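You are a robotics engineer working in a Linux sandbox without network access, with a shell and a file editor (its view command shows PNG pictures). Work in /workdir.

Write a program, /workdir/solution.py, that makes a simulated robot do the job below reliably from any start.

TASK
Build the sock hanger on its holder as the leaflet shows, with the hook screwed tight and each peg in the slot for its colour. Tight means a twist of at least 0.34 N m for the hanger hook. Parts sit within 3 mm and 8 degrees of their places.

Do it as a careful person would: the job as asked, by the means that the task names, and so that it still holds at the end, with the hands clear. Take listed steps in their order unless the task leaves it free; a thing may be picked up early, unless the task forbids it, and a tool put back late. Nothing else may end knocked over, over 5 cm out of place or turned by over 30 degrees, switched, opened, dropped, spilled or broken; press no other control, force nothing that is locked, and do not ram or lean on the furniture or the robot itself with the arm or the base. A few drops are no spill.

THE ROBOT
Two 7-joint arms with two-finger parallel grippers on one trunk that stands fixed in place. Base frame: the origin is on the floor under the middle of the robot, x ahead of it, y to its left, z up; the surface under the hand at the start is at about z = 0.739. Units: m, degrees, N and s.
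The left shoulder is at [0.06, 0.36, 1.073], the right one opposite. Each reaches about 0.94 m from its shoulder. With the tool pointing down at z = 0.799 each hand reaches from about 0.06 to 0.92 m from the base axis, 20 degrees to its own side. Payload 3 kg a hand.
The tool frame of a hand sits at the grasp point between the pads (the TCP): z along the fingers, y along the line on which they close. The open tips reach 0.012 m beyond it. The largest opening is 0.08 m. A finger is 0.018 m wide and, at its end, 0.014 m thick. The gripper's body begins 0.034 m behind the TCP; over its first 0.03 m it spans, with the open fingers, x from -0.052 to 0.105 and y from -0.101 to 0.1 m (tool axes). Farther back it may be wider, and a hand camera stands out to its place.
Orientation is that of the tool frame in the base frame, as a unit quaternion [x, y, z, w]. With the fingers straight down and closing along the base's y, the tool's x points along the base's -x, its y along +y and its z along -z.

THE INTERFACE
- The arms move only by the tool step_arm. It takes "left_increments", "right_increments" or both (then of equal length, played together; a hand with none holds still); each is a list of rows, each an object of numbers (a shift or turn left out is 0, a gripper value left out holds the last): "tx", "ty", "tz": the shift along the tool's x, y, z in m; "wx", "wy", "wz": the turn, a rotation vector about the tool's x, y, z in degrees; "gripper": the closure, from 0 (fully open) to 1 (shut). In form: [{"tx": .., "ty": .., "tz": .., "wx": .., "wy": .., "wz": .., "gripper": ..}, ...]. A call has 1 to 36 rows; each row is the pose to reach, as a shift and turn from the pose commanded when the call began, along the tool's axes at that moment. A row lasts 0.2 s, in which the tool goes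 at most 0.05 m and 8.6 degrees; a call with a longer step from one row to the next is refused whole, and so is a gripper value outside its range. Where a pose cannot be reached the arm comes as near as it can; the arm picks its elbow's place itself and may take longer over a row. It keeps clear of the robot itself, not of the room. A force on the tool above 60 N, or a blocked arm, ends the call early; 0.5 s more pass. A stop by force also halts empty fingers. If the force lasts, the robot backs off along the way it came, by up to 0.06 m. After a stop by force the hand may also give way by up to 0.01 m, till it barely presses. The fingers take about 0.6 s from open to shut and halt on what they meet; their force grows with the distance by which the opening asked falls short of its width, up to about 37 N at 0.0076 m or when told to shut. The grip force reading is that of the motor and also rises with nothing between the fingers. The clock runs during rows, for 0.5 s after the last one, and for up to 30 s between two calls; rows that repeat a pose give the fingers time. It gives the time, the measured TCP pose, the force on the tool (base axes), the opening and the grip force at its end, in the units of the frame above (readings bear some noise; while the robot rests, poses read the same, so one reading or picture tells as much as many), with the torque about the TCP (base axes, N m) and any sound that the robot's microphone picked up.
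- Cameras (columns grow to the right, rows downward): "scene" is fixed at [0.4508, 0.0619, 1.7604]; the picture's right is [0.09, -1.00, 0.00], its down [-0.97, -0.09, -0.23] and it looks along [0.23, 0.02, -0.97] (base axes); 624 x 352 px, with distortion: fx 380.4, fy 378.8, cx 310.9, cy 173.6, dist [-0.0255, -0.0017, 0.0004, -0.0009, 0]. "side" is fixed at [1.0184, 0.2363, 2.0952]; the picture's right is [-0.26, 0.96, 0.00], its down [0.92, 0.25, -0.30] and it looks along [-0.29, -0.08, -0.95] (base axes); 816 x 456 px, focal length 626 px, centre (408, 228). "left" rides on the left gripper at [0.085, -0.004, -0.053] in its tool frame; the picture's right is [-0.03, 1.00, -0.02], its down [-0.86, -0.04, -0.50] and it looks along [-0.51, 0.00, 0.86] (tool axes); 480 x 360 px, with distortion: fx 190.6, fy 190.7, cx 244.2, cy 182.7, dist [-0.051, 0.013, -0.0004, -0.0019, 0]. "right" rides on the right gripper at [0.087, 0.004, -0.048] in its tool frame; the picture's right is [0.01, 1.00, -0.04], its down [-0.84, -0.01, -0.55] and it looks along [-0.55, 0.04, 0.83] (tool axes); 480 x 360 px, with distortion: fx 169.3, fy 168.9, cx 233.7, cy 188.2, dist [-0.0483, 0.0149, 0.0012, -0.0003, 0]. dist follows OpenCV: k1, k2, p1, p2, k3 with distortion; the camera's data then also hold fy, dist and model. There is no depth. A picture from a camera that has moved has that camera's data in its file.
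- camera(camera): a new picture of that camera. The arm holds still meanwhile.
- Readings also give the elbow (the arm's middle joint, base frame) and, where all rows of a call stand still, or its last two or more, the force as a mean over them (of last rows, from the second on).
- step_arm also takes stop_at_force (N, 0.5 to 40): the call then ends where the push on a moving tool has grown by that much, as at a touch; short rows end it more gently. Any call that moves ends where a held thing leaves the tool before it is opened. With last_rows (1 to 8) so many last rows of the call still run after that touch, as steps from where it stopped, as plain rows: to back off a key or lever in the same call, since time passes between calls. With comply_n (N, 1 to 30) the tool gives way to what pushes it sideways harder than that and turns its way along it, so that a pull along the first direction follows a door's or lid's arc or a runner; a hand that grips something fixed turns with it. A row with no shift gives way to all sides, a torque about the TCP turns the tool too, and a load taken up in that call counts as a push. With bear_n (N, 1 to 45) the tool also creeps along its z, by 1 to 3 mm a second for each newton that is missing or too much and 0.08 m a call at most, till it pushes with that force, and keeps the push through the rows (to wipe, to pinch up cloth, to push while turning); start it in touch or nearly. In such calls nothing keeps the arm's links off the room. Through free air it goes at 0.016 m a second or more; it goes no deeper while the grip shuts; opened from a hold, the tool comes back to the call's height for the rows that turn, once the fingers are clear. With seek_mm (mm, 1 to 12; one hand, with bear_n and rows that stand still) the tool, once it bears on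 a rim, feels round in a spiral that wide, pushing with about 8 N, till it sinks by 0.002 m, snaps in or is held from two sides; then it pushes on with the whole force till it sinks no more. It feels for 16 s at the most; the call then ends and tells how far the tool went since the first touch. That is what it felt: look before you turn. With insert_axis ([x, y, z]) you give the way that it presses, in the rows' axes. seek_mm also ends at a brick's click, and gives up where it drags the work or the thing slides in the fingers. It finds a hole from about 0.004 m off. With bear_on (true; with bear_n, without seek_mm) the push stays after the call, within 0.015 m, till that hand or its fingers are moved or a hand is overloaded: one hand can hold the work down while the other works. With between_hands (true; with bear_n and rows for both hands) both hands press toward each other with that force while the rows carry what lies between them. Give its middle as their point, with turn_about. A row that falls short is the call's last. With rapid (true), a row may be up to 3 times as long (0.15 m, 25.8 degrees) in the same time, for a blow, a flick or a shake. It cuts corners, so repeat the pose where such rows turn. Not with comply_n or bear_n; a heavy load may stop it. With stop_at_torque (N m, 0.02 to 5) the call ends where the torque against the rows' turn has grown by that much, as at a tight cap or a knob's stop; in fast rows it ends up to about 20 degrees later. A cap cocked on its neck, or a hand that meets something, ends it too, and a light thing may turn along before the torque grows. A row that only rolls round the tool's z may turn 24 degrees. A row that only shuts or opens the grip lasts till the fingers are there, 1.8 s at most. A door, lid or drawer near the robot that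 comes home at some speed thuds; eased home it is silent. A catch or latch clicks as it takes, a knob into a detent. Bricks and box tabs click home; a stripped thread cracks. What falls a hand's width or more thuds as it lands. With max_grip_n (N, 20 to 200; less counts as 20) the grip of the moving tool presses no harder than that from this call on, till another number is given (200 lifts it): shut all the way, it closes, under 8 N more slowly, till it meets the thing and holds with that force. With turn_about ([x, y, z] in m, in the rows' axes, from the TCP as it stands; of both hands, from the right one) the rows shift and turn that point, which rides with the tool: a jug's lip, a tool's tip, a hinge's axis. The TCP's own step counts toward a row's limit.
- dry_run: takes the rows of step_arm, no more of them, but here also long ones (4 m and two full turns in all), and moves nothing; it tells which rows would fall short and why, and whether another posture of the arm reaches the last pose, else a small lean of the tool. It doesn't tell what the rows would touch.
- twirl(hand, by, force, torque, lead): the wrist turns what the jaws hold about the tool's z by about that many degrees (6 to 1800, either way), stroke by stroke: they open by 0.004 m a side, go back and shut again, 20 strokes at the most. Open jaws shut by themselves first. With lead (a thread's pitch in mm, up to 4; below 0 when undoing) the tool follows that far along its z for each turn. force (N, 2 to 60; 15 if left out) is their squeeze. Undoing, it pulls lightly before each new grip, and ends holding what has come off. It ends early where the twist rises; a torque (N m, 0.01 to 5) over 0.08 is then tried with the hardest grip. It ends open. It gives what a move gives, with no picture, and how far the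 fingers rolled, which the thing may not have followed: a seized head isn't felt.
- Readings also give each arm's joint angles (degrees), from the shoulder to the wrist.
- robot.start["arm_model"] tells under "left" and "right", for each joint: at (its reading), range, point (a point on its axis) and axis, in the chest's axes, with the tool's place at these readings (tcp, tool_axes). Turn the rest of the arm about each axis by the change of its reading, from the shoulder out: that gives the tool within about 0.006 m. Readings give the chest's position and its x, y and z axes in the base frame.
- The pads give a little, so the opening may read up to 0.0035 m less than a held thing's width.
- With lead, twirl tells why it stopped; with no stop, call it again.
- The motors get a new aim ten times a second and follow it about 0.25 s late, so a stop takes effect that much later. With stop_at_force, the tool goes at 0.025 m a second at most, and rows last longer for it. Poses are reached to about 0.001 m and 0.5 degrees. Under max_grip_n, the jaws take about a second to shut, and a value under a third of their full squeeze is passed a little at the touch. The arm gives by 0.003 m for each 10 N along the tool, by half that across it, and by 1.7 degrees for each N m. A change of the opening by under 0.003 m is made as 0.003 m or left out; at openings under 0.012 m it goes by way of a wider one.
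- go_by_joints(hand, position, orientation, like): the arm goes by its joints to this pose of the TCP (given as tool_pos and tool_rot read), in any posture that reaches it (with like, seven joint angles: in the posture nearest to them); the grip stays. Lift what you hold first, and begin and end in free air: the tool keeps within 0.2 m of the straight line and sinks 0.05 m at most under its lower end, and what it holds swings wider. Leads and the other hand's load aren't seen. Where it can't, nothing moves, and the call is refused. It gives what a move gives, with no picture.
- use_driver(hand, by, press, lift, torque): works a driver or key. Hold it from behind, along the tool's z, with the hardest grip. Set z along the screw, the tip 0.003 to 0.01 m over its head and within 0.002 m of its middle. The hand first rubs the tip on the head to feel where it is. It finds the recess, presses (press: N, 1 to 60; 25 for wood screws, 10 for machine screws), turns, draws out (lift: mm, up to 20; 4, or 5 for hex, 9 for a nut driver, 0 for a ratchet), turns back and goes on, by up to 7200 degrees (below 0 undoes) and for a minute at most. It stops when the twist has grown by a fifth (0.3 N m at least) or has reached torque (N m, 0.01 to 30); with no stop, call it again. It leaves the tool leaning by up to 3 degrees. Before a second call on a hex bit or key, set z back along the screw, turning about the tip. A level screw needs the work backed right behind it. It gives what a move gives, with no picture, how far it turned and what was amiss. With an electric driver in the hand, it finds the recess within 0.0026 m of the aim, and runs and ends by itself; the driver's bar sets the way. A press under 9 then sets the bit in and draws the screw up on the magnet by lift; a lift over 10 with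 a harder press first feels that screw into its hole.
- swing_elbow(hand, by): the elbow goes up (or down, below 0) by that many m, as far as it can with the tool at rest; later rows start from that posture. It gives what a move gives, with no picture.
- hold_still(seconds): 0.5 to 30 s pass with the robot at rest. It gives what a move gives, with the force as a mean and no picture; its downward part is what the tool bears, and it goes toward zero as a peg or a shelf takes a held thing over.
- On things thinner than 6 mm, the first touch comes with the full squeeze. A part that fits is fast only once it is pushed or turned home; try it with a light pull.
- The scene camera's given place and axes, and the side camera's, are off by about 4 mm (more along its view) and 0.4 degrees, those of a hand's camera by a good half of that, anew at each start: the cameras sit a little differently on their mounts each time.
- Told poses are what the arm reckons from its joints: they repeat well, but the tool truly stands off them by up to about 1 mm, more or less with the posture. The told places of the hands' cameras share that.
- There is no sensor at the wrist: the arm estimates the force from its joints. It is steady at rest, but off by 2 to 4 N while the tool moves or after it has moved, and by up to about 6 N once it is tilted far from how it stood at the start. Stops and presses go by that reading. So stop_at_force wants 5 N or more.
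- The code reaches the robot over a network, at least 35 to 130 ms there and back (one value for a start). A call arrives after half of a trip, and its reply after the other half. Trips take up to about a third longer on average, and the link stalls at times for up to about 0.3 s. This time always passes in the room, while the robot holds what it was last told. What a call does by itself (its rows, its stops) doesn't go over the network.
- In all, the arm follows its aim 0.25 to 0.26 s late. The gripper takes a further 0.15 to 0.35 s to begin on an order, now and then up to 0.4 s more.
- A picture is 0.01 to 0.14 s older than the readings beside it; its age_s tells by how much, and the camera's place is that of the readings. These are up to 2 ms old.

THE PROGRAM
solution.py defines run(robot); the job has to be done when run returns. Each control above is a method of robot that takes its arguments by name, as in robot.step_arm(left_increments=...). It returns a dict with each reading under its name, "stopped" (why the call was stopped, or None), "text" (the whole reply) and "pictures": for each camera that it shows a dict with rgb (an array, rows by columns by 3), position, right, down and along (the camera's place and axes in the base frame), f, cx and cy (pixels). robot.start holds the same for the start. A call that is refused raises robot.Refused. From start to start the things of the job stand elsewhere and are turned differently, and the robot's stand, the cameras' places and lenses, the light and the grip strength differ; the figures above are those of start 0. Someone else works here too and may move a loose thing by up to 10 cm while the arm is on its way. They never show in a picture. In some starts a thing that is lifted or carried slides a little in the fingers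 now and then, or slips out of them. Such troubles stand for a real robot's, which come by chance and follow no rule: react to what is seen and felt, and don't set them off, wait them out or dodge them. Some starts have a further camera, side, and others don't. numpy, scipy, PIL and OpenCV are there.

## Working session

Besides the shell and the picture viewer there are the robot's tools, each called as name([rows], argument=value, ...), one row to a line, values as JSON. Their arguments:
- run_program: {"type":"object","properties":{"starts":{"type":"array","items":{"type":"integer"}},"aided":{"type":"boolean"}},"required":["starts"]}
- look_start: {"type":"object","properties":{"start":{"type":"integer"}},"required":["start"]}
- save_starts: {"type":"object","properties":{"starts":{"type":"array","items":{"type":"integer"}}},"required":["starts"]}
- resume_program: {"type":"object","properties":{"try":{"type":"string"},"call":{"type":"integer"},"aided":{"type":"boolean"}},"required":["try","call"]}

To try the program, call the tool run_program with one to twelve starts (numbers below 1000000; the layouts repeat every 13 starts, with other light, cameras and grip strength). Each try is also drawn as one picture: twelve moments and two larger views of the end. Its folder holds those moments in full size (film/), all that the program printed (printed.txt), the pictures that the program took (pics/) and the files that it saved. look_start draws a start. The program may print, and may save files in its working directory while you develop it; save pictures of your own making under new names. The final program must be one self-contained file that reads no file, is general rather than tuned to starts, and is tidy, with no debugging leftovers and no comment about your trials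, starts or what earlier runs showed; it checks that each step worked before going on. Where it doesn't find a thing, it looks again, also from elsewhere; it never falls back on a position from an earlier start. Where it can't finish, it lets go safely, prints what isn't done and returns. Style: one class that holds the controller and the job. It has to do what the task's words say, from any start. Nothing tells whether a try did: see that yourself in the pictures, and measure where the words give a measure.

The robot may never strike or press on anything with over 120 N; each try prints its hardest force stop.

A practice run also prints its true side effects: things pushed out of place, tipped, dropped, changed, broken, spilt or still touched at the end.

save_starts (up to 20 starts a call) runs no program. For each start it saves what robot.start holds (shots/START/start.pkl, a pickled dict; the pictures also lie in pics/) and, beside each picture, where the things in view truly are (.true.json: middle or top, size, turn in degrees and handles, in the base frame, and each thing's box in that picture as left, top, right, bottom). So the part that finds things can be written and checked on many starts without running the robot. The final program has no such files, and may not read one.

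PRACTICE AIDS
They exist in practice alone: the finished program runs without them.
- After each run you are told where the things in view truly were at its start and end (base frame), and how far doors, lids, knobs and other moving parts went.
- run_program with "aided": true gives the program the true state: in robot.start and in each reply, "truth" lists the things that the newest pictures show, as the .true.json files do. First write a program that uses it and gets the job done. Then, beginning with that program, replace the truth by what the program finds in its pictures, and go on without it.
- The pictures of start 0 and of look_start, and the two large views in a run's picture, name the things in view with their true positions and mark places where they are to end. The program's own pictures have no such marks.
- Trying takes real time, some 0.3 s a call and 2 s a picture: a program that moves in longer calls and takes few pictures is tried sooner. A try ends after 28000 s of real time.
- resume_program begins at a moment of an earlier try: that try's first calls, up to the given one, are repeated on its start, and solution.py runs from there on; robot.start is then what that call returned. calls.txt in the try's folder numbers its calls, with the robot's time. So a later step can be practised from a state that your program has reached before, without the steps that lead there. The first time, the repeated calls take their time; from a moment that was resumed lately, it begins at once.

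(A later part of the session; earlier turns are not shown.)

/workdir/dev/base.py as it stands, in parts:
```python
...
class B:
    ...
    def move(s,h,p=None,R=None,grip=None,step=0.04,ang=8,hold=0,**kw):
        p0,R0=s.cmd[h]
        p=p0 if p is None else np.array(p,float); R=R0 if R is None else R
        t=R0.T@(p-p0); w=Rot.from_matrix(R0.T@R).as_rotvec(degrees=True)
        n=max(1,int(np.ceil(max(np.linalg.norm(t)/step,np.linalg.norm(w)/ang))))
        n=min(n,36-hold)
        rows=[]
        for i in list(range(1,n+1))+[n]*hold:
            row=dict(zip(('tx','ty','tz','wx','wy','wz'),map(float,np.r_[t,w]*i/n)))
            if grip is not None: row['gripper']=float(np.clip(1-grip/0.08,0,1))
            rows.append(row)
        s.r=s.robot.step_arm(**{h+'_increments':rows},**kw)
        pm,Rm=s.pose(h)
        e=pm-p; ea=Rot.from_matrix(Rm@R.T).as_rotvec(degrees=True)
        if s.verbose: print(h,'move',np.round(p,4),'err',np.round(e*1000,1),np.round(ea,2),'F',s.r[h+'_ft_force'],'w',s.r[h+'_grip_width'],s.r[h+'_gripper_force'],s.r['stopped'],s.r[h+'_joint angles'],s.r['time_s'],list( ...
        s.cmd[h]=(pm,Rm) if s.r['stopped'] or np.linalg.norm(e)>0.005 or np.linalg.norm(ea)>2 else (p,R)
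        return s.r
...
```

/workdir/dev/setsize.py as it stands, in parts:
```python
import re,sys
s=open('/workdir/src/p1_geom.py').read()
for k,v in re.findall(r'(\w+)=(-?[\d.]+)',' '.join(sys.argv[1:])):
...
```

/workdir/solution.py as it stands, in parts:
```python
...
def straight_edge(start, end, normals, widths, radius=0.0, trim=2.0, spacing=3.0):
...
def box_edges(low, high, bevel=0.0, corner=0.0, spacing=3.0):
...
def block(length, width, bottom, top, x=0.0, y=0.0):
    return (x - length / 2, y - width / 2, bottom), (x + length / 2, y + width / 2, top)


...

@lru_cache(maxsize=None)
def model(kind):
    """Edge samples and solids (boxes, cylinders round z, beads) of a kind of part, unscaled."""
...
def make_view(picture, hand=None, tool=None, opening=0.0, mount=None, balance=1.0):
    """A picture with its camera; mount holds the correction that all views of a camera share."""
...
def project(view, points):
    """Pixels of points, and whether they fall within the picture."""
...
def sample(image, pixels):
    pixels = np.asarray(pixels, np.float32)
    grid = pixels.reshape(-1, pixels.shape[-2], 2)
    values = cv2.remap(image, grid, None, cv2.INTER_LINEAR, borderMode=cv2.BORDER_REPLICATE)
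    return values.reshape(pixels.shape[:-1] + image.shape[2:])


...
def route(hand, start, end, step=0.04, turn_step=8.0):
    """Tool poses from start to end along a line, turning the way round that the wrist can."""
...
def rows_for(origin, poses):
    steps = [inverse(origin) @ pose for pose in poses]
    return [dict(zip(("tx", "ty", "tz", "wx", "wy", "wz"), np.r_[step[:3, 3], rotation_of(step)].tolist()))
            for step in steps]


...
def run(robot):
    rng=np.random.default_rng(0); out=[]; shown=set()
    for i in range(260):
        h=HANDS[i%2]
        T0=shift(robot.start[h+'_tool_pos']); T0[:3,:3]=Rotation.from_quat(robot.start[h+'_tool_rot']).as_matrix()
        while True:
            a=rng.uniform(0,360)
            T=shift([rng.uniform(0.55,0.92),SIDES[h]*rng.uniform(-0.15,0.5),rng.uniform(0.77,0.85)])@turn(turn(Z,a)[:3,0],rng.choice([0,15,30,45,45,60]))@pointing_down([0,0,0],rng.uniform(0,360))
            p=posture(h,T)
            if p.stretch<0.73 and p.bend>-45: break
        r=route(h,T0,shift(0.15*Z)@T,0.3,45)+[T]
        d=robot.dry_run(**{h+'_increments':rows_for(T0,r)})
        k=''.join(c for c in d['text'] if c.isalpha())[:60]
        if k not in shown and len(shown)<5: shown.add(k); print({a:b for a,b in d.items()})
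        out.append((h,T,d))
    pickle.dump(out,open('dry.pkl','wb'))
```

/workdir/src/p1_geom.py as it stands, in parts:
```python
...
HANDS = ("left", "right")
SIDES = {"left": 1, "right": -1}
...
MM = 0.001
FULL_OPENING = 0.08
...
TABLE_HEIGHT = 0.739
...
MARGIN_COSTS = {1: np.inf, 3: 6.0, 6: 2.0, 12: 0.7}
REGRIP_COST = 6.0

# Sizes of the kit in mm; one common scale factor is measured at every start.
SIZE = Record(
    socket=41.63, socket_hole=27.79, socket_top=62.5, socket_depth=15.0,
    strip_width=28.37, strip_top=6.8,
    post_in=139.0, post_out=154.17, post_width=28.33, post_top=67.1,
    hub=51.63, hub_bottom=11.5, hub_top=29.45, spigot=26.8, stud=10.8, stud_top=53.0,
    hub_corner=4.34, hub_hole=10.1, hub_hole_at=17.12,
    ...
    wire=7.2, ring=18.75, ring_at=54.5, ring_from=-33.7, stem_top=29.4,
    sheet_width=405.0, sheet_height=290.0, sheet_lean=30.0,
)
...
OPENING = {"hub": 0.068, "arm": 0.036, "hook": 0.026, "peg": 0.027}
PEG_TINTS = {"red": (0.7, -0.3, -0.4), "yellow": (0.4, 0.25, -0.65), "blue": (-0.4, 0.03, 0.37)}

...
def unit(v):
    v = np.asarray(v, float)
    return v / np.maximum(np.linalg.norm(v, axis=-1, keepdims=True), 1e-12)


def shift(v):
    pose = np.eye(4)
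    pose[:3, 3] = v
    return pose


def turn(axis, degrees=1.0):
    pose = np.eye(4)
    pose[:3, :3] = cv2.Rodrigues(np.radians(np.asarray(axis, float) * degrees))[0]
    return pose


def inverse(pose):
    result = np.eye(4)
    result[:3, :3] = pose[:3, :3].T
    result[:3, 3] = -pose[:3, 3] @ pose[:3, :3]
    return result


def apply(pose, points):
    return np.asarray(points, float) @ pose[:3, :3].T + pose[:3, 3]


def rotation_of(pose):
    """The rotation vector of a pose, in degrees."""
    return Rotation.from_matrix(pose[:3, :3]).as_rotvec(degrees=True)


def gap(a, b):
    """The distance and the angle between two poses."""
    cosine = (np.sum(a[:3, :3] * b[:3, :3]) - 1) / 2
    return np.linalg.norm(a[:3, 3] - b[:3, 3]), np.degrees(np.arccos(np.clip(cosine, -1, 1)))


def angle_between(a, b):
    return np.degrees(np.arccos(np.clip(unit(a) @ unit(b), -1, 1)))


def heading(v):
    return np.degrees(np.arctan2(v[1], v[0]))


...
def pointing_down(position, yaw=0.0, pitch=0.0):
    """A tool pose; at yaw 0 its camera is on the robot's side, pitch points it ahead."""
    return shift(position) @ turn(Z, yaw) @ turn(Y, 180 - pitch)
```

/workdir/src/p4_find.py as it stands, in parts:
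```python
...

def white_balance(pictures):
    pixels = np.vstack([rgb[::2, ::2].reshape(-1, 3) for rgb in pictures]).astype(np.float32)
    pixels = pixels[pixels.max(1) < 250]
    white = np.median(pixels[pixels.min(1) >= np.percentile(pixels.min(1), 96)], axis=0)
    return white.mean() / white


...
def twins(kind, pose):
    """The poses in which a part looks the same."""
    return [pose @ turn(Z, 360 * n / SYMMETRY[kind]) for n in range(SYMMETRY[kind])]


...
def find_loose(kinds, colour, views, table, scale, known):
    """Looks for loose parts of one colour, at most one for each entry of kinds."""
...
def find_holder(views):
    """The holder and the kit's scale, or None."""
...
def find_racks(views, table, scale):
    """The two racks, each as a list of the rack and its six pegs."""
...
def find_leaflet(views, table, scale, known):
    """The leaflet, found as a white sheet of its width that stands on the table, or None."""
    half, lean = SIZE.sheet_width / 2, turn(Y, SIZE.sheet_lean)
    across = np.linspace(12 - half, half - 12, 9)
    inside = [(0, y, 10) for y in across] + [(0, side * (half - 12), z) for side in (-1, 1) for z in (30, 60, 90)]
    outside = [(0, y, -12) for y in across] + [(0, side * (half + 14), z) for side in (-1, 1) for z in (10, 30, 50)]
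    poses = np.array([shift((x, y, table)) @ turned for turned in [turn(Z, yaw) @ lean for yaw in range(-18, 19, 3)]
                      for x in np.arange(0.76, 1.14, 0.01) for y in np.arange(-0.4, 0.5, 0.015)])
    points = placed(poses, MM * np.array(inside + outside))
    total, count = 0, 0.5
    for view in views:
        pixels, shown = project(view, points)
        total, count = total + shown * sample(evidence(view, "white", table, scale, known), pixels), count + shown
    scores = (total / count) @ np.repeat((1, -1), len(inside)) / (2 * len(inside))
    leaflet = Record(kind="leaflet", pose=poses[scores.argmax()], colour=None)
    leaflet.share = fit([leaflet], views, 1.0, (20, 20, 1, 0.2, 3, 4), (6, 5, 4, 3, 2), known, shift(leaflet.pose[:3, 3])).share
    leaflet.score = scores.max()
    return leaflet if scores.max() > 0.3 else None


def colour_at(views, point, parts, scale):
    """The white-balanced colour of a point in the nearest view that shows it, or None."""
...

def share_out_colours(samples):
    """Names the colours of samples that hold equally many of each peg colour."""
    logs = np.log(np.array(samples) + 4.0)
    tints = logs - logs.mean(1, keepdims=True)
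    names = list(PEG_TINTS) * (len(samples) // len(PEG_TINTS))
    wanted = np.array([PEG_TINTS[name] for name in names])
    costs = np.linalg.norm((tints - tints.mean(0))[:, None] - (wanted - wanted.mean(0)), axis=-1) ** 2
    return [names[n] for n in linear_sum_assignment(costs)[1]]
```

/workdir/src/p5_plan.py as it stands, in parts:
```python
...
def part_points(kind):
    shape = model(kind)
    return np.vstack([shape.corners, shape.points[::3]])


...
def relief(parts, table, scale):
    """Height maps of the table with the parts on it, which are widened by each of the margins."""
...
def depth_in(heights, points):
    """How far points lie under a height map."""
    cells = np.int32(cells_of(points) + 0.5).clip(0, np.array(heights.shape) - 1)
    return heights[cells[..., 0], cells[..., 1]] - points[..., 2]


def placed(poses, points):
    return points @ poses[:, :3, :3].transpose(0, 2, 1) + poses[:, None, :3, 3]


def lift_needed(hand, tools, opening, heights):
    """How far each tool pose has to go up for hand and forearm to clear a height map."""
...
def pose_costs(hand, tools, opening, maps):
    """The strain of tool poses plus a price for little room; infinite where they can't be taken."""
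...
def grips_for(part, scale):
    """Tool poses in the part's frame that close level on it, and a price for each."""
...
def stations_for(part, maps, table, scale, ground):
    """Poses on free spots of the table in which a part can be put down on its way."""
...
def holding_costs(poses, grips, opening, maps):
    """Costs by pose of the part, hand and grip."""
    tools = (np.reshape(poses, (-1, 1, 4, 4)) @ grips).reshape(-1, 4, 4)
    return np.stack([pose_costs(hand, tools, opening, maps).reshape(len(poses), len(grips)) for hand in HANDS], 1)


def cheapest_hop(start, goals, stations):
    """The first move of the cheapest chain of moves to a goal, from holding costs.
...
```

View /workdir/tmp/a.png

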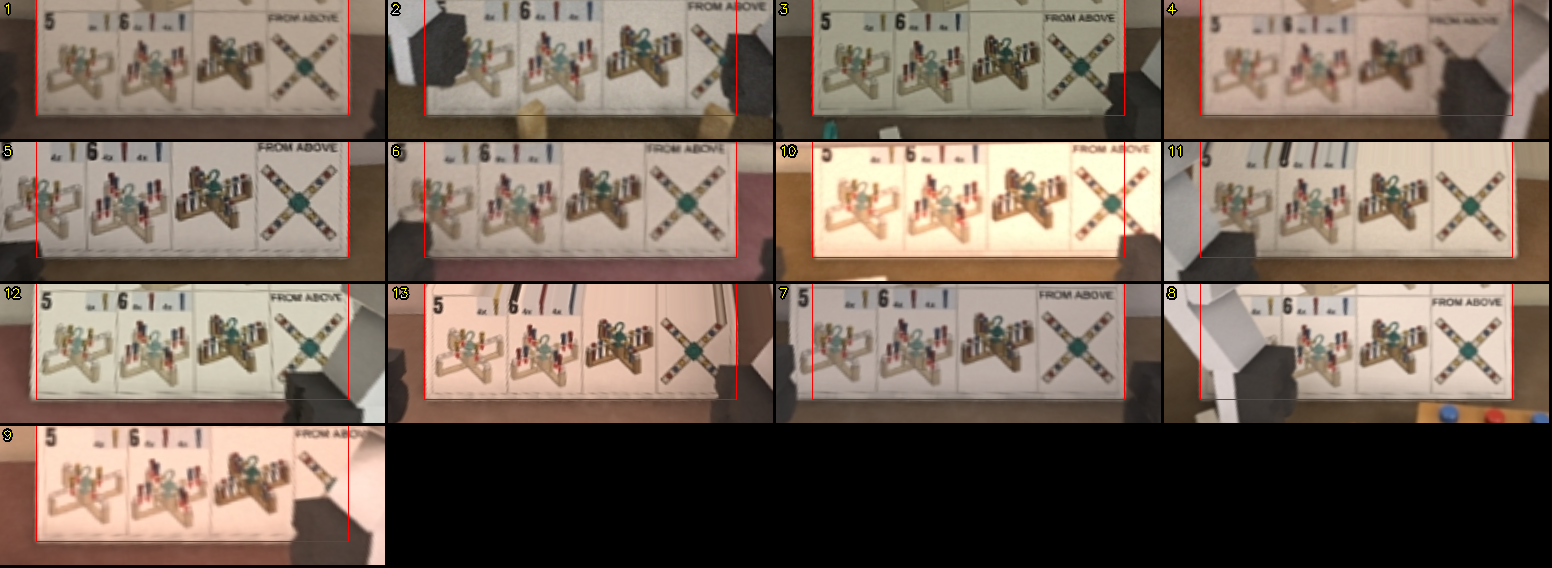

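```bash
cd /workdir && python3 - <<'E'
s=open('src/p2_shapes.py').read()
i=s.index("    edges = [row for row in box_edges(*block(2, s.sheet_width"); j=s.index("@lru_cache",i)
s=s[:i]+'''    edges = straight_edge(-Y * s.sheet_width / 2, Y * s.sheet_width / 2, (-X, -Z), (0, 0), spacing=8.0)
    return edges, [block(2, 1.25 * s.sheet_width, z, z + 10, x=1) for z in np.arange(0, s.sheet_height, 10)], [], []


'''+s[j:]
open('src/p2_shapes.py','w').write(s)
s=open('src/p1_geom.py').read()
s=s.replace("sheet_height=290.0","sheet_height=330.0").replace('''REGRIP_COST = 6.0
''','''REGRIP_COST = 6.0
PARKED = np.array([0.55, 0.66, 1.06])
OVERVIEW = (("right", 0.62, -0.25), ("right", 0.60, 0.0), ("left", 0.62, 0.42), ("left", 0.62, 0.2), ("left", 0.60, 0.0))
''').replace('''PEG_TINTS =''','''PLAN_VIEW = MM * np.array([0, -150, 62])
PEG_TINTS =''')
open('src/p1_geom.py','w').write(s)
s=open('src/p4_find.py').read()
i=s.index("    leaflet.share ="); j=s.index("    return leaflet if")
s=s[:i]+'''    fit([leaflet], views, 1.0, (20, 0, 0, 0, 0, 4), (6, 5, 4, 3, 2), known, leaflet.pose @ inverse(lean))
'''+s[j:]
i=s.index("def share_out_colours")
s=s[:i]+'''def tint_of(rgb):
    logs = np.log(np.asarray(rgb) + 4.0)
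    return logs - logs.mean(-1, keepdims=True)


def share_out_colours(samples):
    """Names the colours of samples that hold equally many of each peg colour."""
    tints = tint_of(samples)
    names = list(PEG_TINTS) * (len(samples) // len(PEG_TINTS))
    wanted = np.array([PEG_TINTS[name] for name in names])
    costs = np.linalg.norm((tints - tints.mean(0))[:, None] - (wanted - wanted.mean(0)), axis=-1) ** 2
    return [names[n] for n in linear_sum_assignment(costs)[1]]


def read_plan(view, leaflet):
    """The pegs' colours from the hub outward in the leaflet's view from above, or None."""
    sideways, upward = np.meshgrid(np.arange(-110, 111), np.arange(-55, 76))
    sheet = PLAN_VIEW + MM * np.stack([0 * upward, sideways, upward], -1)
    flat = np.float32(sample(view.rgb, project(view, apply(leaflet.pose, sheet))[0]))
    tints = tint_of(flat) - np.median(tint_of(flat[:, 70:150]), axis=(0, 1))
    teal = cv2.GaussianBlur(tints[..., 1] - tints[..., 0], (0, 0), 6) * (np.abs(sideways) < 45) * (np.abs(upward) < 20)
    hub = np.array(np.unravel_index(teal.argmax(), teal.shape)[::-1])
    diagonals = unit(list(product((-1, 1), repeat=2)))
    radii = (SIZE.hub_hole_at - SIZE.tenon_at + SIZE.slot_first + SIZE.slot_pitch * np.arange(3))[:, None, None]
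    tints, readings = cv2.GaussianBlur(np.float32(tints), (0, 0), 1.5), []
    for size, order in product(np.arange(0.34, 0.45, 0.005), permutations(PEG_TINTS)):
        dots = sample(tints, hub + size * radii * diagonals).mean(1)
        wanted = np.array([PEG_TINTS[name] for name in order])
        readings.append((np.sum(dots * unit(wanted - wanted.mean(0))), order))
    score, order = max(readings)
    return order if teal.max() > 0.2 and score > 0.2 else None


'''
open('src/p4_find.py','w').write(s)
E
cat > src/p6_job.py <<'E'
# ------------------------------------------------------------------------------ the job

class HangerBuilder:
    """Drives the arms and builds the hanger."""

    def __init__(self, robot):
        self.robot = robot
        self.reading = robot.start
        self.mounts = {hand: np.eye(4) for hand in HANDS}
        self.balances = {hand: np.ones(3) for hand in HANDS}
        self.table, self.scale = TABLE_HEIGHT, 1.0
        self.holder = self.leaflet = self.ground = None
        self.parts, self.seats = [], []
        self.load = None

    # Moving

    def tool(self, hand):
        pose = shift(self.reading[hand + "_tool_pos"])
        pose[:3, :3] = Rotation.from_quat(self.reading[hand + "_tool_rot"]).as_matrix()
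        return pose

    def opening(self, hand):
        return self.reading[hand + "_grip_width"]

    def play(self, hand, poses, opening=None, **options):
        """Runs the tool through the poses; tells whether nothing stopped it."""
        for first in range(0, len(poses), 20):
            rows = rows_for(self.tool(hand), poses[first:first + 20])
            if opening is not None:
                rows = [{**row, "gripper": float(np.clip(1 - opening / FULL_OPENING, 0, 1))} for row in rows]
            self.reading = self.robot.step_arm(**{hand + "_increments": rows}, **options)
            if self.load and self.load.hand == hand:
                self.load.part.pose = self.tool(hand) @ self.load.in_tool
            if self.reading["stopped"]:
                return False
        return True

    def go(self, hand, target, step=0.04, **options):
        return self.play(hand, route(hand, self.tool(hand), target, step), **options)

    def settle(self, hand, target):
        """Goes to a pose close by, as exactly as the arm can."""
        for _ in range(3):
            distance, angle = gap(self.tool(hand), target)
            if (distance < 0.25 * MM and angle < 0.2) or not self.go(hand, target, 0.02):
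                break
        return gap(self.tool(hand), target)[0] < 2 * MM

    def grip(self, hand, opening):
        self.play(hand, [self.tool(hand)], opening)

    def rise(self, hand, height):
        return self.go(hand, shift(height * Z) @ self.tool(hand), 0.02)

    def others(self, *parts):
        return [other for other in self.parts if all(other is not part for part in parts)]

    def surroundings(self, *but):
        return relief(self.others(*but), self.table, self.scale)

    def path_to(self, hand, target):
        """Poses that lead to the target over everything that is in the way."""
        start, load = self.tool(hand), self.load if self.load and self.load.hand == hand else None
        heights = self.surroundings(load and load.part)[-1]
        line = np.array([start] + route(hand, start, target, 0.015))
        lifts = lift_needed(hand, line, FULL_OPENING, heights)
        if load:
            points = apply(load.in_tool, self.scale * part_points(load.part.kind))
            lifts = np.maximum(lifts, depth_in(heights, placed(line, points)).max(1))
        level = (line[:, 2, 3] + lifts).max() + 0.012
        corners = [start] + [shift(max(level - pose[2, 3], 0) * Z) @ pose for pose in (start, target)] + [target]
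        legs = [route(hand, a, b) + [b] for a, b in zip(corners, corners[1:]) if not np.allclose(a, b)]
        return sum(legs, [])[:-1]

    def arrived(self, hand, target):
        distance, angle = gap(self.tool(hand), target)
        return distance < 5 * MM and angle < 3

    def travel(self, hand, target, opening=None):
        """Takes a hand to a pose in free air, with the other hand out of the way."""
        other = HANDS[hand == "left"]
        parked = pointing_down(PARKED * (1, SIDES[other], 1))
        if gap(self.tool(other), parked)[0] > 0.03:
            self.play(other, self.path_to(other, parked))
        return self.play(hand, self.path_to(hand, target), opening) and self.arrived(hand, target)

    # Looking

    def look(self, hand):
        picture = self.robot.camera(camera=hand)["pictures"][hand]
        return make_view(picture, hand, self.tool(hand), self.opening(hand), self.mounts[hand], self.balances[hand])

    def look_at(self, point, distance, yaw=0.0, pitch=0.0, hands=HANDS):
        """A picture of a point from about that distance, with the tool turned about so."""
        options = np.array(list(product(range(-40, 41, 20), (-10, 0, 10, 20, 30), (20, 30, 40), (1, 1.25, 1.6, 2, 2.6))))
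        tools = np.array([pointing_down(point, yaw + more, lean)
                          @ shift(-CAMERA_IN_TOOL - times * distance * turn(Y, -angle)[:3, 2])
                          for more, lean, angle, times in options])
        prices = np.abs(options - (0, pitch, 30, 1)) @ (1 / 20, 1 / 10, 1 / 20, 6)
        maps = self.surroundings()
        costs = np.array([prices + pose_costs(hand, shift(-0.02 * Z) @ tools, FULL_OPENING, maps) for hand in hands])
        number, best = np.unravel_index(costs.argmin(), costs.shape)
        if np.isfinite(costs.min()):
            self.travel(hands[number], tools[best], FULL_OPENING)
        return self.look(hands[number])

    def overview(self, attempt):
        """Pictures of the whole table, from somewhat other places at each attempt."""
        views = []
        for hand, x, y in OVERVIEW:
            place = (x + 0.05 * (attempt % 3), y + 0.06 * np.sin(2 * attempt), 1.05)
            self.travel(hand, pointing_down(place, 0, -10), FULL_OPENING)
            views.append(self.look(hand))
        return views

    def survey(self):
        """Finds the holder, calibrates the hand cameras on it and finds all other things."""
        views = []
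        for attempt in range(3):
            views += self.overview(attempt)
            for hand in HANDS:
                self.balances[hand][:] = white_balance([view.rgb for view in views if view.hand == hand])
            if self.holder is None:
                views += self.calibrate(views)
            if self.holder is not None:
                self.parts = [self.holder] + sum(find_racks(views, self.table, self.scale), [])
                self.leaflet = find_leaflet(views, self.table, self.scale, self.parts)
                if self.leaflet is not None and len(self.parts) == 15:
                    break
        else:
            raise RuntimeError("the holder, the racks or the leaflet can't be found")
        pegs = [part for part in self.parts if part.kind == "peg"]
        tops = [apply(peg.pose, MM * SIZE.head_height * Z) for peg in pegs]
        for peg, colour in zip(pegs, share_out_colours([colour_at(views, top, [], self.scale) for top in tops])):
            peg.colour = colour
        self.parts.append(self.leaflet)
        self.parts += find_loose(["hub", "hook"], "teal", views, self.table, self.scale, self.parts)
        self.parts += find_loose(["arm"] * 4, "white", views, self.table, self.scale, self.parts)
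        self.ground = np.vstack([apply(part.pose, self.scale * model(part.kind).points) for part in self.parts])

    def calibrate(self, views):
        """Measures the holder, the kit's scale and the cameras' mounts from close by."""
        found = find_holder(views)
        if found is None:
            return []
        self.holder, self.scale, self.table = found.holder, found.scale, found.holder.pose[2, 3]
        for hand in HANDS:
            self.mounts[hand][:] = found.mounts[hand]
        leaflet = find_leaflet(views, self.table, self.scale, [self.holder])
        self.parts = [part for part in (self.holder, leaflet) if part is not None]
        middle = apply(self.holder.pose, 0.04 * Z)
        close = [self.look_at(middle, distance, SIDES[hand] * yaw, pitch, [hand]) for hand in HANDS
                 for distance, yaw, pitch in ((0.21, 45, 0), (0.21, 0, 20), (0.19, -45, 0), (0.21, -120, 0))]
        self.scale = fit([self.holder], views + close, self.scale, (5, 5, 5, 0, 0, 2), (7, 6, 5, 4, 3, 3, 2, 2, 2),
                         calibrate=True).scale
        self.table = self.holder.pose[2, 3]
        return close

    def read_leaflet(self):
        for yaw in (0, 25, -25):
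            order = read_plan(self.look_at(apply(self.leaflet.pose, PLAN_VIEW), 0.2, yaw, 15), self.leaflet)
            if order is not None:
                return order
        raise RuntimeError("the leaflet's colours can't be read")

    def lay_out(self, colours):
        """The seats of all parts, in the leaflet's order."""
        s, size = SIZE, self.scale * MM

        def add(kind, colour, pose, depth, name):
            self.seats.append(Record(kind=kind, colour=colour, pose=pose, depth=size * depth, name=name, part=None))

        add("hub", "teal", self.holder.pose @ shift(size * (s.socket_top - s.hub_bottom) * Z), s.hub_bottom, "hub")
        arms = [self.holder.pose @ turn(Z, yaw) @ shift(size * ((s.hub_hole_at - s.tenon_at) * X + s.post_top * Z))
                for yaw in range(0, 360, 90)]
        for number, arm in enumerate(arms, 1):
            add("arm", "white", arm, s.arm_bottom, f"arm {number}")
        add("hook", "teal", self.holder.pose @ shift(size * (s.post_top + s.arm_top) * Z),
            s.stud_top - s.hub_top - s.arm_top + s.arm_bottom, "hook")
        for (slot, colour), (number, arm) in product(enumerate(colours), enumerate(arms, 1)):
            add("peg", colour, arm @ shift(size * ((s.slot_first + slot * s.slot_pitch) * X + s.arm_top * Z)),
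                s.peg_length, f"{colour} peg of arm {number}")

    def confirm(self, part, views, freedom):
        """Refits a part where it is thought to be; tells whether the pictures show it there."""
        trial, others = Record(**vars(part)), self.others(part)
        result = fit([trial], views, self.scale, freedom, (6, 4, 3, 2, 2), others)
        if result.share > 0.55:
            part.pose = trial.pose
        return result.share > 0.55

    # Handling parts

    def plan(self, part, seat):
        """The next move of a part toward its seat: its cost, hand, grip, and where it ends."""
        grips, prices = grips_for(part, self.scale)
        maps, opening = self.surroundings(part), OPENING[part.kind]
        ends = [seat.pose @ turn(Z, yaw) for yaw in range(0, 360, 30)] if part.kind == "hook" else twins(part.kind, seat.pose)
        start = holding_costs([part.pose], grips, opening, maps)[0] + prices
        goals = holding_costs(ends, grips, opening, maps)
        if part.kind == "hook":
            goals[..., grips[:, 2, 2] > -0.99] = np.inf
        cost, end, hand, grip = cheapest_hop(start, goals, [])
        if cost > 12 and part.kind != "peg":
            stations = stations_for(part, maps, self.table, self.scale, self.ground)
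            cost, end, hand, grip = cheapest_hop(start, goals, holding_costs(stations, grips, opening, maps))
            ends += stations
        return Record(cost=cost, part=part, hand=HANDS[hand], grip=grips[grip], end=ends[end], final=end < len(goals))

    def pick(self, move):
        hand, part = move.hand, move.part
        if not self.travel(hand, shift(0.07 * Z) @ part.pose @ move.grip, FULL_OPENING):
            return False
        lean = 5 if part.pose[2, 2] < 0.9 else 0
        if not self.confirm(part, [self.look(hand)], (4, 4, 0.2, lean, lean, 0 if part.kind == "peg" else 4)):
            return False
        target = part.pose @ move.grip
        self.go(hand, shift(0.03 * Z) @ target, opening=OPENING[part.kind])
        self.settle(hand, shift(0.03 * Z) @ target)
        if not self.go(hand, target, 0.005, stop_at_force=10):
            return False
        self.grip(hand, 0.0)
        self.load = Record(part=part, hand=hand, in_tool=inverse(move.grip))
        return self.rise(hand, 0.09 if part.kind == "peg" else 0.03)

    def aim(self, move, height, guides):
        """Brings the load over its end pose, by a picture that shows both; gives the tool's end pose."""
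        hand, part = move.hand, move.part
        self.travel(hand, shift(height * Z) @ move.end @ inverse(self.load.in_tool))
        view = self.look(hand)
        fit([part], [view], self.scale, (2, 0.5, 1, 0.5, 3, 0.5), (6, 4, 3, 2, 2), self.parts, view.tool)
        self.load.in_tool = inverse(view.tool) @ part.pose
        end = move.end
        if guides:
            seen = [Record(**vars(guide)) for guide in guides]
            fit(seen, [view], self.scale, (2, 2, 0.2, 0, 0, 0.5), (4, 3, 2, 2), self.others(*guides), shift(end[:3, 3]))
            end = seen[0].pose @ inverse(guides[0].pose) @ end
        target = end @ inverse(self.load.in_tool)
        self.settle(hand, shift(height * Z) @ target)
        return target

    def let_go(self):
        hand, kind = self.load.hand, self.load.part.kind
        self.load = None
        self.grip(hand, OPENING[kind])
        self.rise(hand, 0.05)

    def put_down(self, move):
        target = self.aim(move, 0.015, [])
        self.go(move.hand, shift(-2 * MM * Z) @ target, 0.002, stop_at_force=6)
        self.let_go()
        move.part.pose = move.end

    def insert(self, move, seat):
        hand, part = move.hand, move.part
        guides = [other.part for other in self.seats if other.part is not None] or [self.holder]
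        target = self.aim(move, seat.depth + 6 * MM, guides)
        self.go(hand, shift(-2 * MM * Z) @ target, 0.005 if part.kind == "peg" else 0.002, stop_at_force=7)
        if part.kind == "hook":
            self.screw(hand)
        else:
            if self.tool(hand)[2, 3] > target[2, 3] + seat.depth - 3 * MM:
                self.play(hand, [self.tool(hand)] * 3, bear_n=20, seek_mm=3)
            self.play(hand, [self.tool(hand)] * 8, bear_n=30)
        self.let_go()
        part.pose = move.end
        self.confirm(part, [self.look(hand)], (2, 2, 2, 2, 2, 3))
        seat.part = part

    def install(self, seat):
        for _ in range(6):
            free = self.others(*(other.part for other in self.seats))
            moves = [self.plan(part, seat) for part in free if (part.kind, part.colour) == (seat.kind, seat.colour)]
            move = min(moves, key=lambda move: move.cost)
            if not np.isfinite(move.cost):
                return
            if self.pick(move):
                if move.final:
                    self.insert(move, seat)
                    return
                self.put_down(move)

    def build(self):
        self.survey()
        self.lay_out(self.read_leaflet())
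        for seat in self.seats:
            self.install(seat)


def run(robot):
    HangerBuilder(robot).build()
E
sed -i 's/^PARKED = /CAMERA_IN_TOOL = np.array([0.085, 0.0, -0.05])\nPARKED = /' src/p1_geom.py
cat > dev/debug.py <<'E'


# ======== DEV ONLY ========
import pickle, time, copy, traceback
np.set_printoptions(precision=4, suppress=True, linewidth=200)
_log = open("log.txt", "w"); _depth = [0]; _B = [None]; _n = [0]
def L(*a):
    print("  " * _depth[0] + " ".join(str(x) for x in a), file=_log, flush=True)
def ps(p):
    return "(%.1f %.1f %.1f|y%.1f t%.1f)" % (*(p[:3, 3] * 1000), heading(p[:3, 0]), min(angle_between(p[:3, 2], Z), 999))
def brief(x):
    if isinstance(x, np.ndarray): return ps(x) if x.shape == (4, 4) else (str(x) if x.size < 7 else "arr")
    if isinstance(x, Record):
        if hasattr(x, "rgb"): return "view%s" % getattr(x, "n", "")
        if hasattr(x, "name"): return x.name
        if hasattr(x, "grip"): return "move[%.1f %s %s grip%s end%s final=%s]" % (x.cost, x.hand, brief(x.part), ps(x.grip), ps(x.end), x.final)
        if hasattr(x, "kind"): return "%s/%s%s" % (x.kind, getattr(x, "colour", ""), ps(x.pose))
        return str({k: brief(v) for k, v in vars(x).items()})
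    if isinstance(x, (list, tuple)): return "[" + ",".join(brief(y) for y in x) + "]" if len(x) < 7 and not (len(x) > 2 and hasattr(x[0], "kind")) else "[%d]" % len(x)
    if isinstance(x, float): return "%.4g" % x
    return str(x)
def wrap(name):
    f = getattr(HangerBuilder, name)
    def g(self, *a, **k):
        L(name, *[brief(x) for x in a], *["%s=%s" % (x, brief(y)) for x, y in k.items()]); _depth[0] += 1; t = time.process_time()
        try: r = f(self, *a, **k)
        finally: _depth[0] -= 1
        t = time.process_time() - t
        if r is not None or t > 2: L("=" + name, brief(r), "cpu%.1f" % t if t > 2 else "")
        return r
    setattr(HangerBuilder, name, g)
QUIET = set("__init__ tool opening play go rise others surroundings path_to arrived look settle grip holding free_parts built twist".split())
for _name, _f in list(vars(HangerBuilder).items()):
    if callable(_f) and _name not in QUIET: wrap(_name)
_look = HangerBuilder.look
def look(self, hand):
    v = _look(self, hand); v.n = _n[0]; _n[0] += 1
    pickle.dump(dict(view=v, parts=self.parts, scale=self.scale, table=self.table, truth=self.robot.truth), open("v%03d.pkl" % v.n, "wb"))
    L("PIC", v.n, hand); return v
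HangerBuilder.look = look
_fit = fit
def fit(body, views, scale, freedom, *a, **k):
    import sys
    p0 = body[0].pose.copy(); r = _fit(body, views, scale, freedom, *a, **k)
    if "self" in sys._getframe(1).f_locals:
        L("fit", body[0].kind, len(body), "share %.2f n%d" % (r.share, r.count), "d", (1000 * (body[0].pose - p0)[:3, 3]).round(1), rotation_of(body[0].pose @ inverse(p0)).round(1), ps(body[0].pose), true_of(body[0]))
        if k.get("calibrate"): L("scale %.4f" % r.scale, [((m[:3, 3] * 1000).round(1), rotation_of(m).round(2)) for m in _B[0].mounts.values()])
    return r
def true_of(part):
    T = [x for x in _B[0].robot.truth or [] if part.kind in x["name"]]
    if not T: return ""
    c = _B[0].scale * model(part.kind).corners; c = apply(part.pose, (c.min(0) + c.max(0)) / 2)
    x = min(T, key=lambda x: np.linalg.norm(x["centre"] - c))
    return "TRUE d%s y%s t%s" % ((1000 * (x["centre"] - c)).round(1), x.get("yaw"), x.get("tilt"))
class Proxy:
    def __init__(s, r): s.r = r; s.start = r.start; s.Refused = r.Refused; s.truth = None; s.n = 0
    def __getattr__(s, name):
        def f(**k):
            d = getattr(s.r, name)(**k); s.n += 1
            if name == "camera": s.truth = d.get("truth"); return d
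            if name == "dry_run": L("#%d dry" % s.n, d["text"][:150]); return d
            hs = [h for h in HANDS if h + "_increments" in k or k.get("hand") == h]
            for h in hs:
                rows = k.get(h + "_increments", [{}]); o = {a: b for a, b in k.items() if "increments" not in a}
                L("#%d %s %s %dr" % (s.n, name if name != "step_arm" else "", h[0], len(rows)), "g%.0f" % (80 - 80 * rows[-1]["gripper"]) if "gripper" in rows[-1] else "", o or "",
                  (1000 * np.array(d[h + "_tool_pos"])).round(1), "F", d[h + "_ft_force"], "Tz", d[h + "_wrist_torque"][2], "w%.1f/%.0f" % (1000 * d[h + "_grip_width"], d[h + "_gripper_force"]),
                  "q", np.int32(d[h + "_joint angles"]), "t%.0f" % d["time_s"], ("STOP " + d["stopped"]) if d["stopped"] else "",
                  {a: b for a, b in d.items() if a not in s.start and "mean force" not in a and a != "truth"} or "")
            return d
        return f
def run(robot):
    b = _B[0] = HangerBuilder(Proxy(robot))
    try: b.build()
    except Exception: L(traceback.format_exc()); print(traceback.format_exc()[-600:])
E
cat > dev/x.py <<'E'
def _build(self):
    self.survey(); self.lay_out(self.read_leaflet())
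    for seat in self.seats[:5]+self.seats[6:8]: self.install(seat)
HangerBuilder.build=_build
E
cat src/p*.py dev/debug.py dev/x.py > solution.py; python3 -c "import ast;ast.parse(open('solution.py').read())"
```

```text
(no output)
```

run_program(starts=[0], aided=true)

```text
start 0: the program ran to its end; ended at 238 s after 139 calls; force stops 0; side effects: none; picture: runs/008_start0/film.png
truly, at the start (base frame, m): hanger hub middle [0.749, 0.234, 0.765], turned -135.0 degrees; hanger arm middle [0.534, 0.34, 0.75], turned -63.0 degrees; hanger arm middle [0.687, 0.351, 0.75], turned -71.0 degrees; hanger arm middle [0.811, 0.422, 0.75], turned -56.0 degrees; hanger arm middle [0.625, 0.178, 0.75], turned 76.0 degrees; hanger peg middle [0.604, -0.134, 0.786], turned 95.0 degrees; hanger peg middle [0.652, -0.173, 0.786], turned 95.0 degrees; hanger peg middle [0.814, -0.14, 0.786], turned 97.0 degrees; hanger peg middle [0.645, -0.087, 0.786], turned -86.0 degrees; hanger peg middle [0.853, -0.091, 0.786], turned 97.0 degrees; hanger peg middle [0.6, -0.091, 0.786], turned 95.0 degrees; hanger peg middle [0.803, -0.054, 0.786], turned 97.0 degrees; hanger peg middle [0.859, -0.134, 0.786], turned 97.0 degrees; hanger peg middle [0.649, -0.13, 0.786], turned 95.0 degrees; hanger peg middle [0.848, -0.049, 0.786], turned -79.0 degrees; hanger peg middle [0.608, -0.177, 0.786], turned 92.0 degrees
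truly, at the end (base frame, m): hanger hub middle [0.749, 0.234, 0.765], turned -135.0 degrees; hanger arm middle [0.768, 0.153, 0.814], turned 50.0 degrees; hanger arm middle [0.642, 0.153, 0.814], turned 140.0 degrees; hanger arm middle [0.655, 0.039, 0.814], turned -131.0 degrees; hanger arm middle [0.625, 0.178, 0.75], turned 76.0 degrees; hanger peg middle [0.71, 0.165, 0.75], turned -139.0 degrees; hanger peg middle [0.652, -0.174, 0.786], turned 95.0 degrees; hanger peg middle [0.814, -0.14, 0.786], turned 97.0 degrees; hanger peg middle [0.659, 0.14, 0.795], turned -41.0 degrees; hanger peg middle [0.853, -0.091, 0.786], turned 97.0 degrees; hanger peg middle [0.6, -0.091, 0.786], turned 95.0 degrees; hanger peg middle [0.803, -0.054, 0.786], turned 97.0 degrees; hanger peg middle [0.859, -0.134, 0.786], turned 97.0 degrees; hanger peg middle [0.649, -0.131, 0.786], turned 95.0 degrees; hanger peg middle [0.848, -0.049, 0.786], turned -79.0 degrees; hanger peg middle [0.607, -0.178, 0.786], turned 92.0 degrees
```

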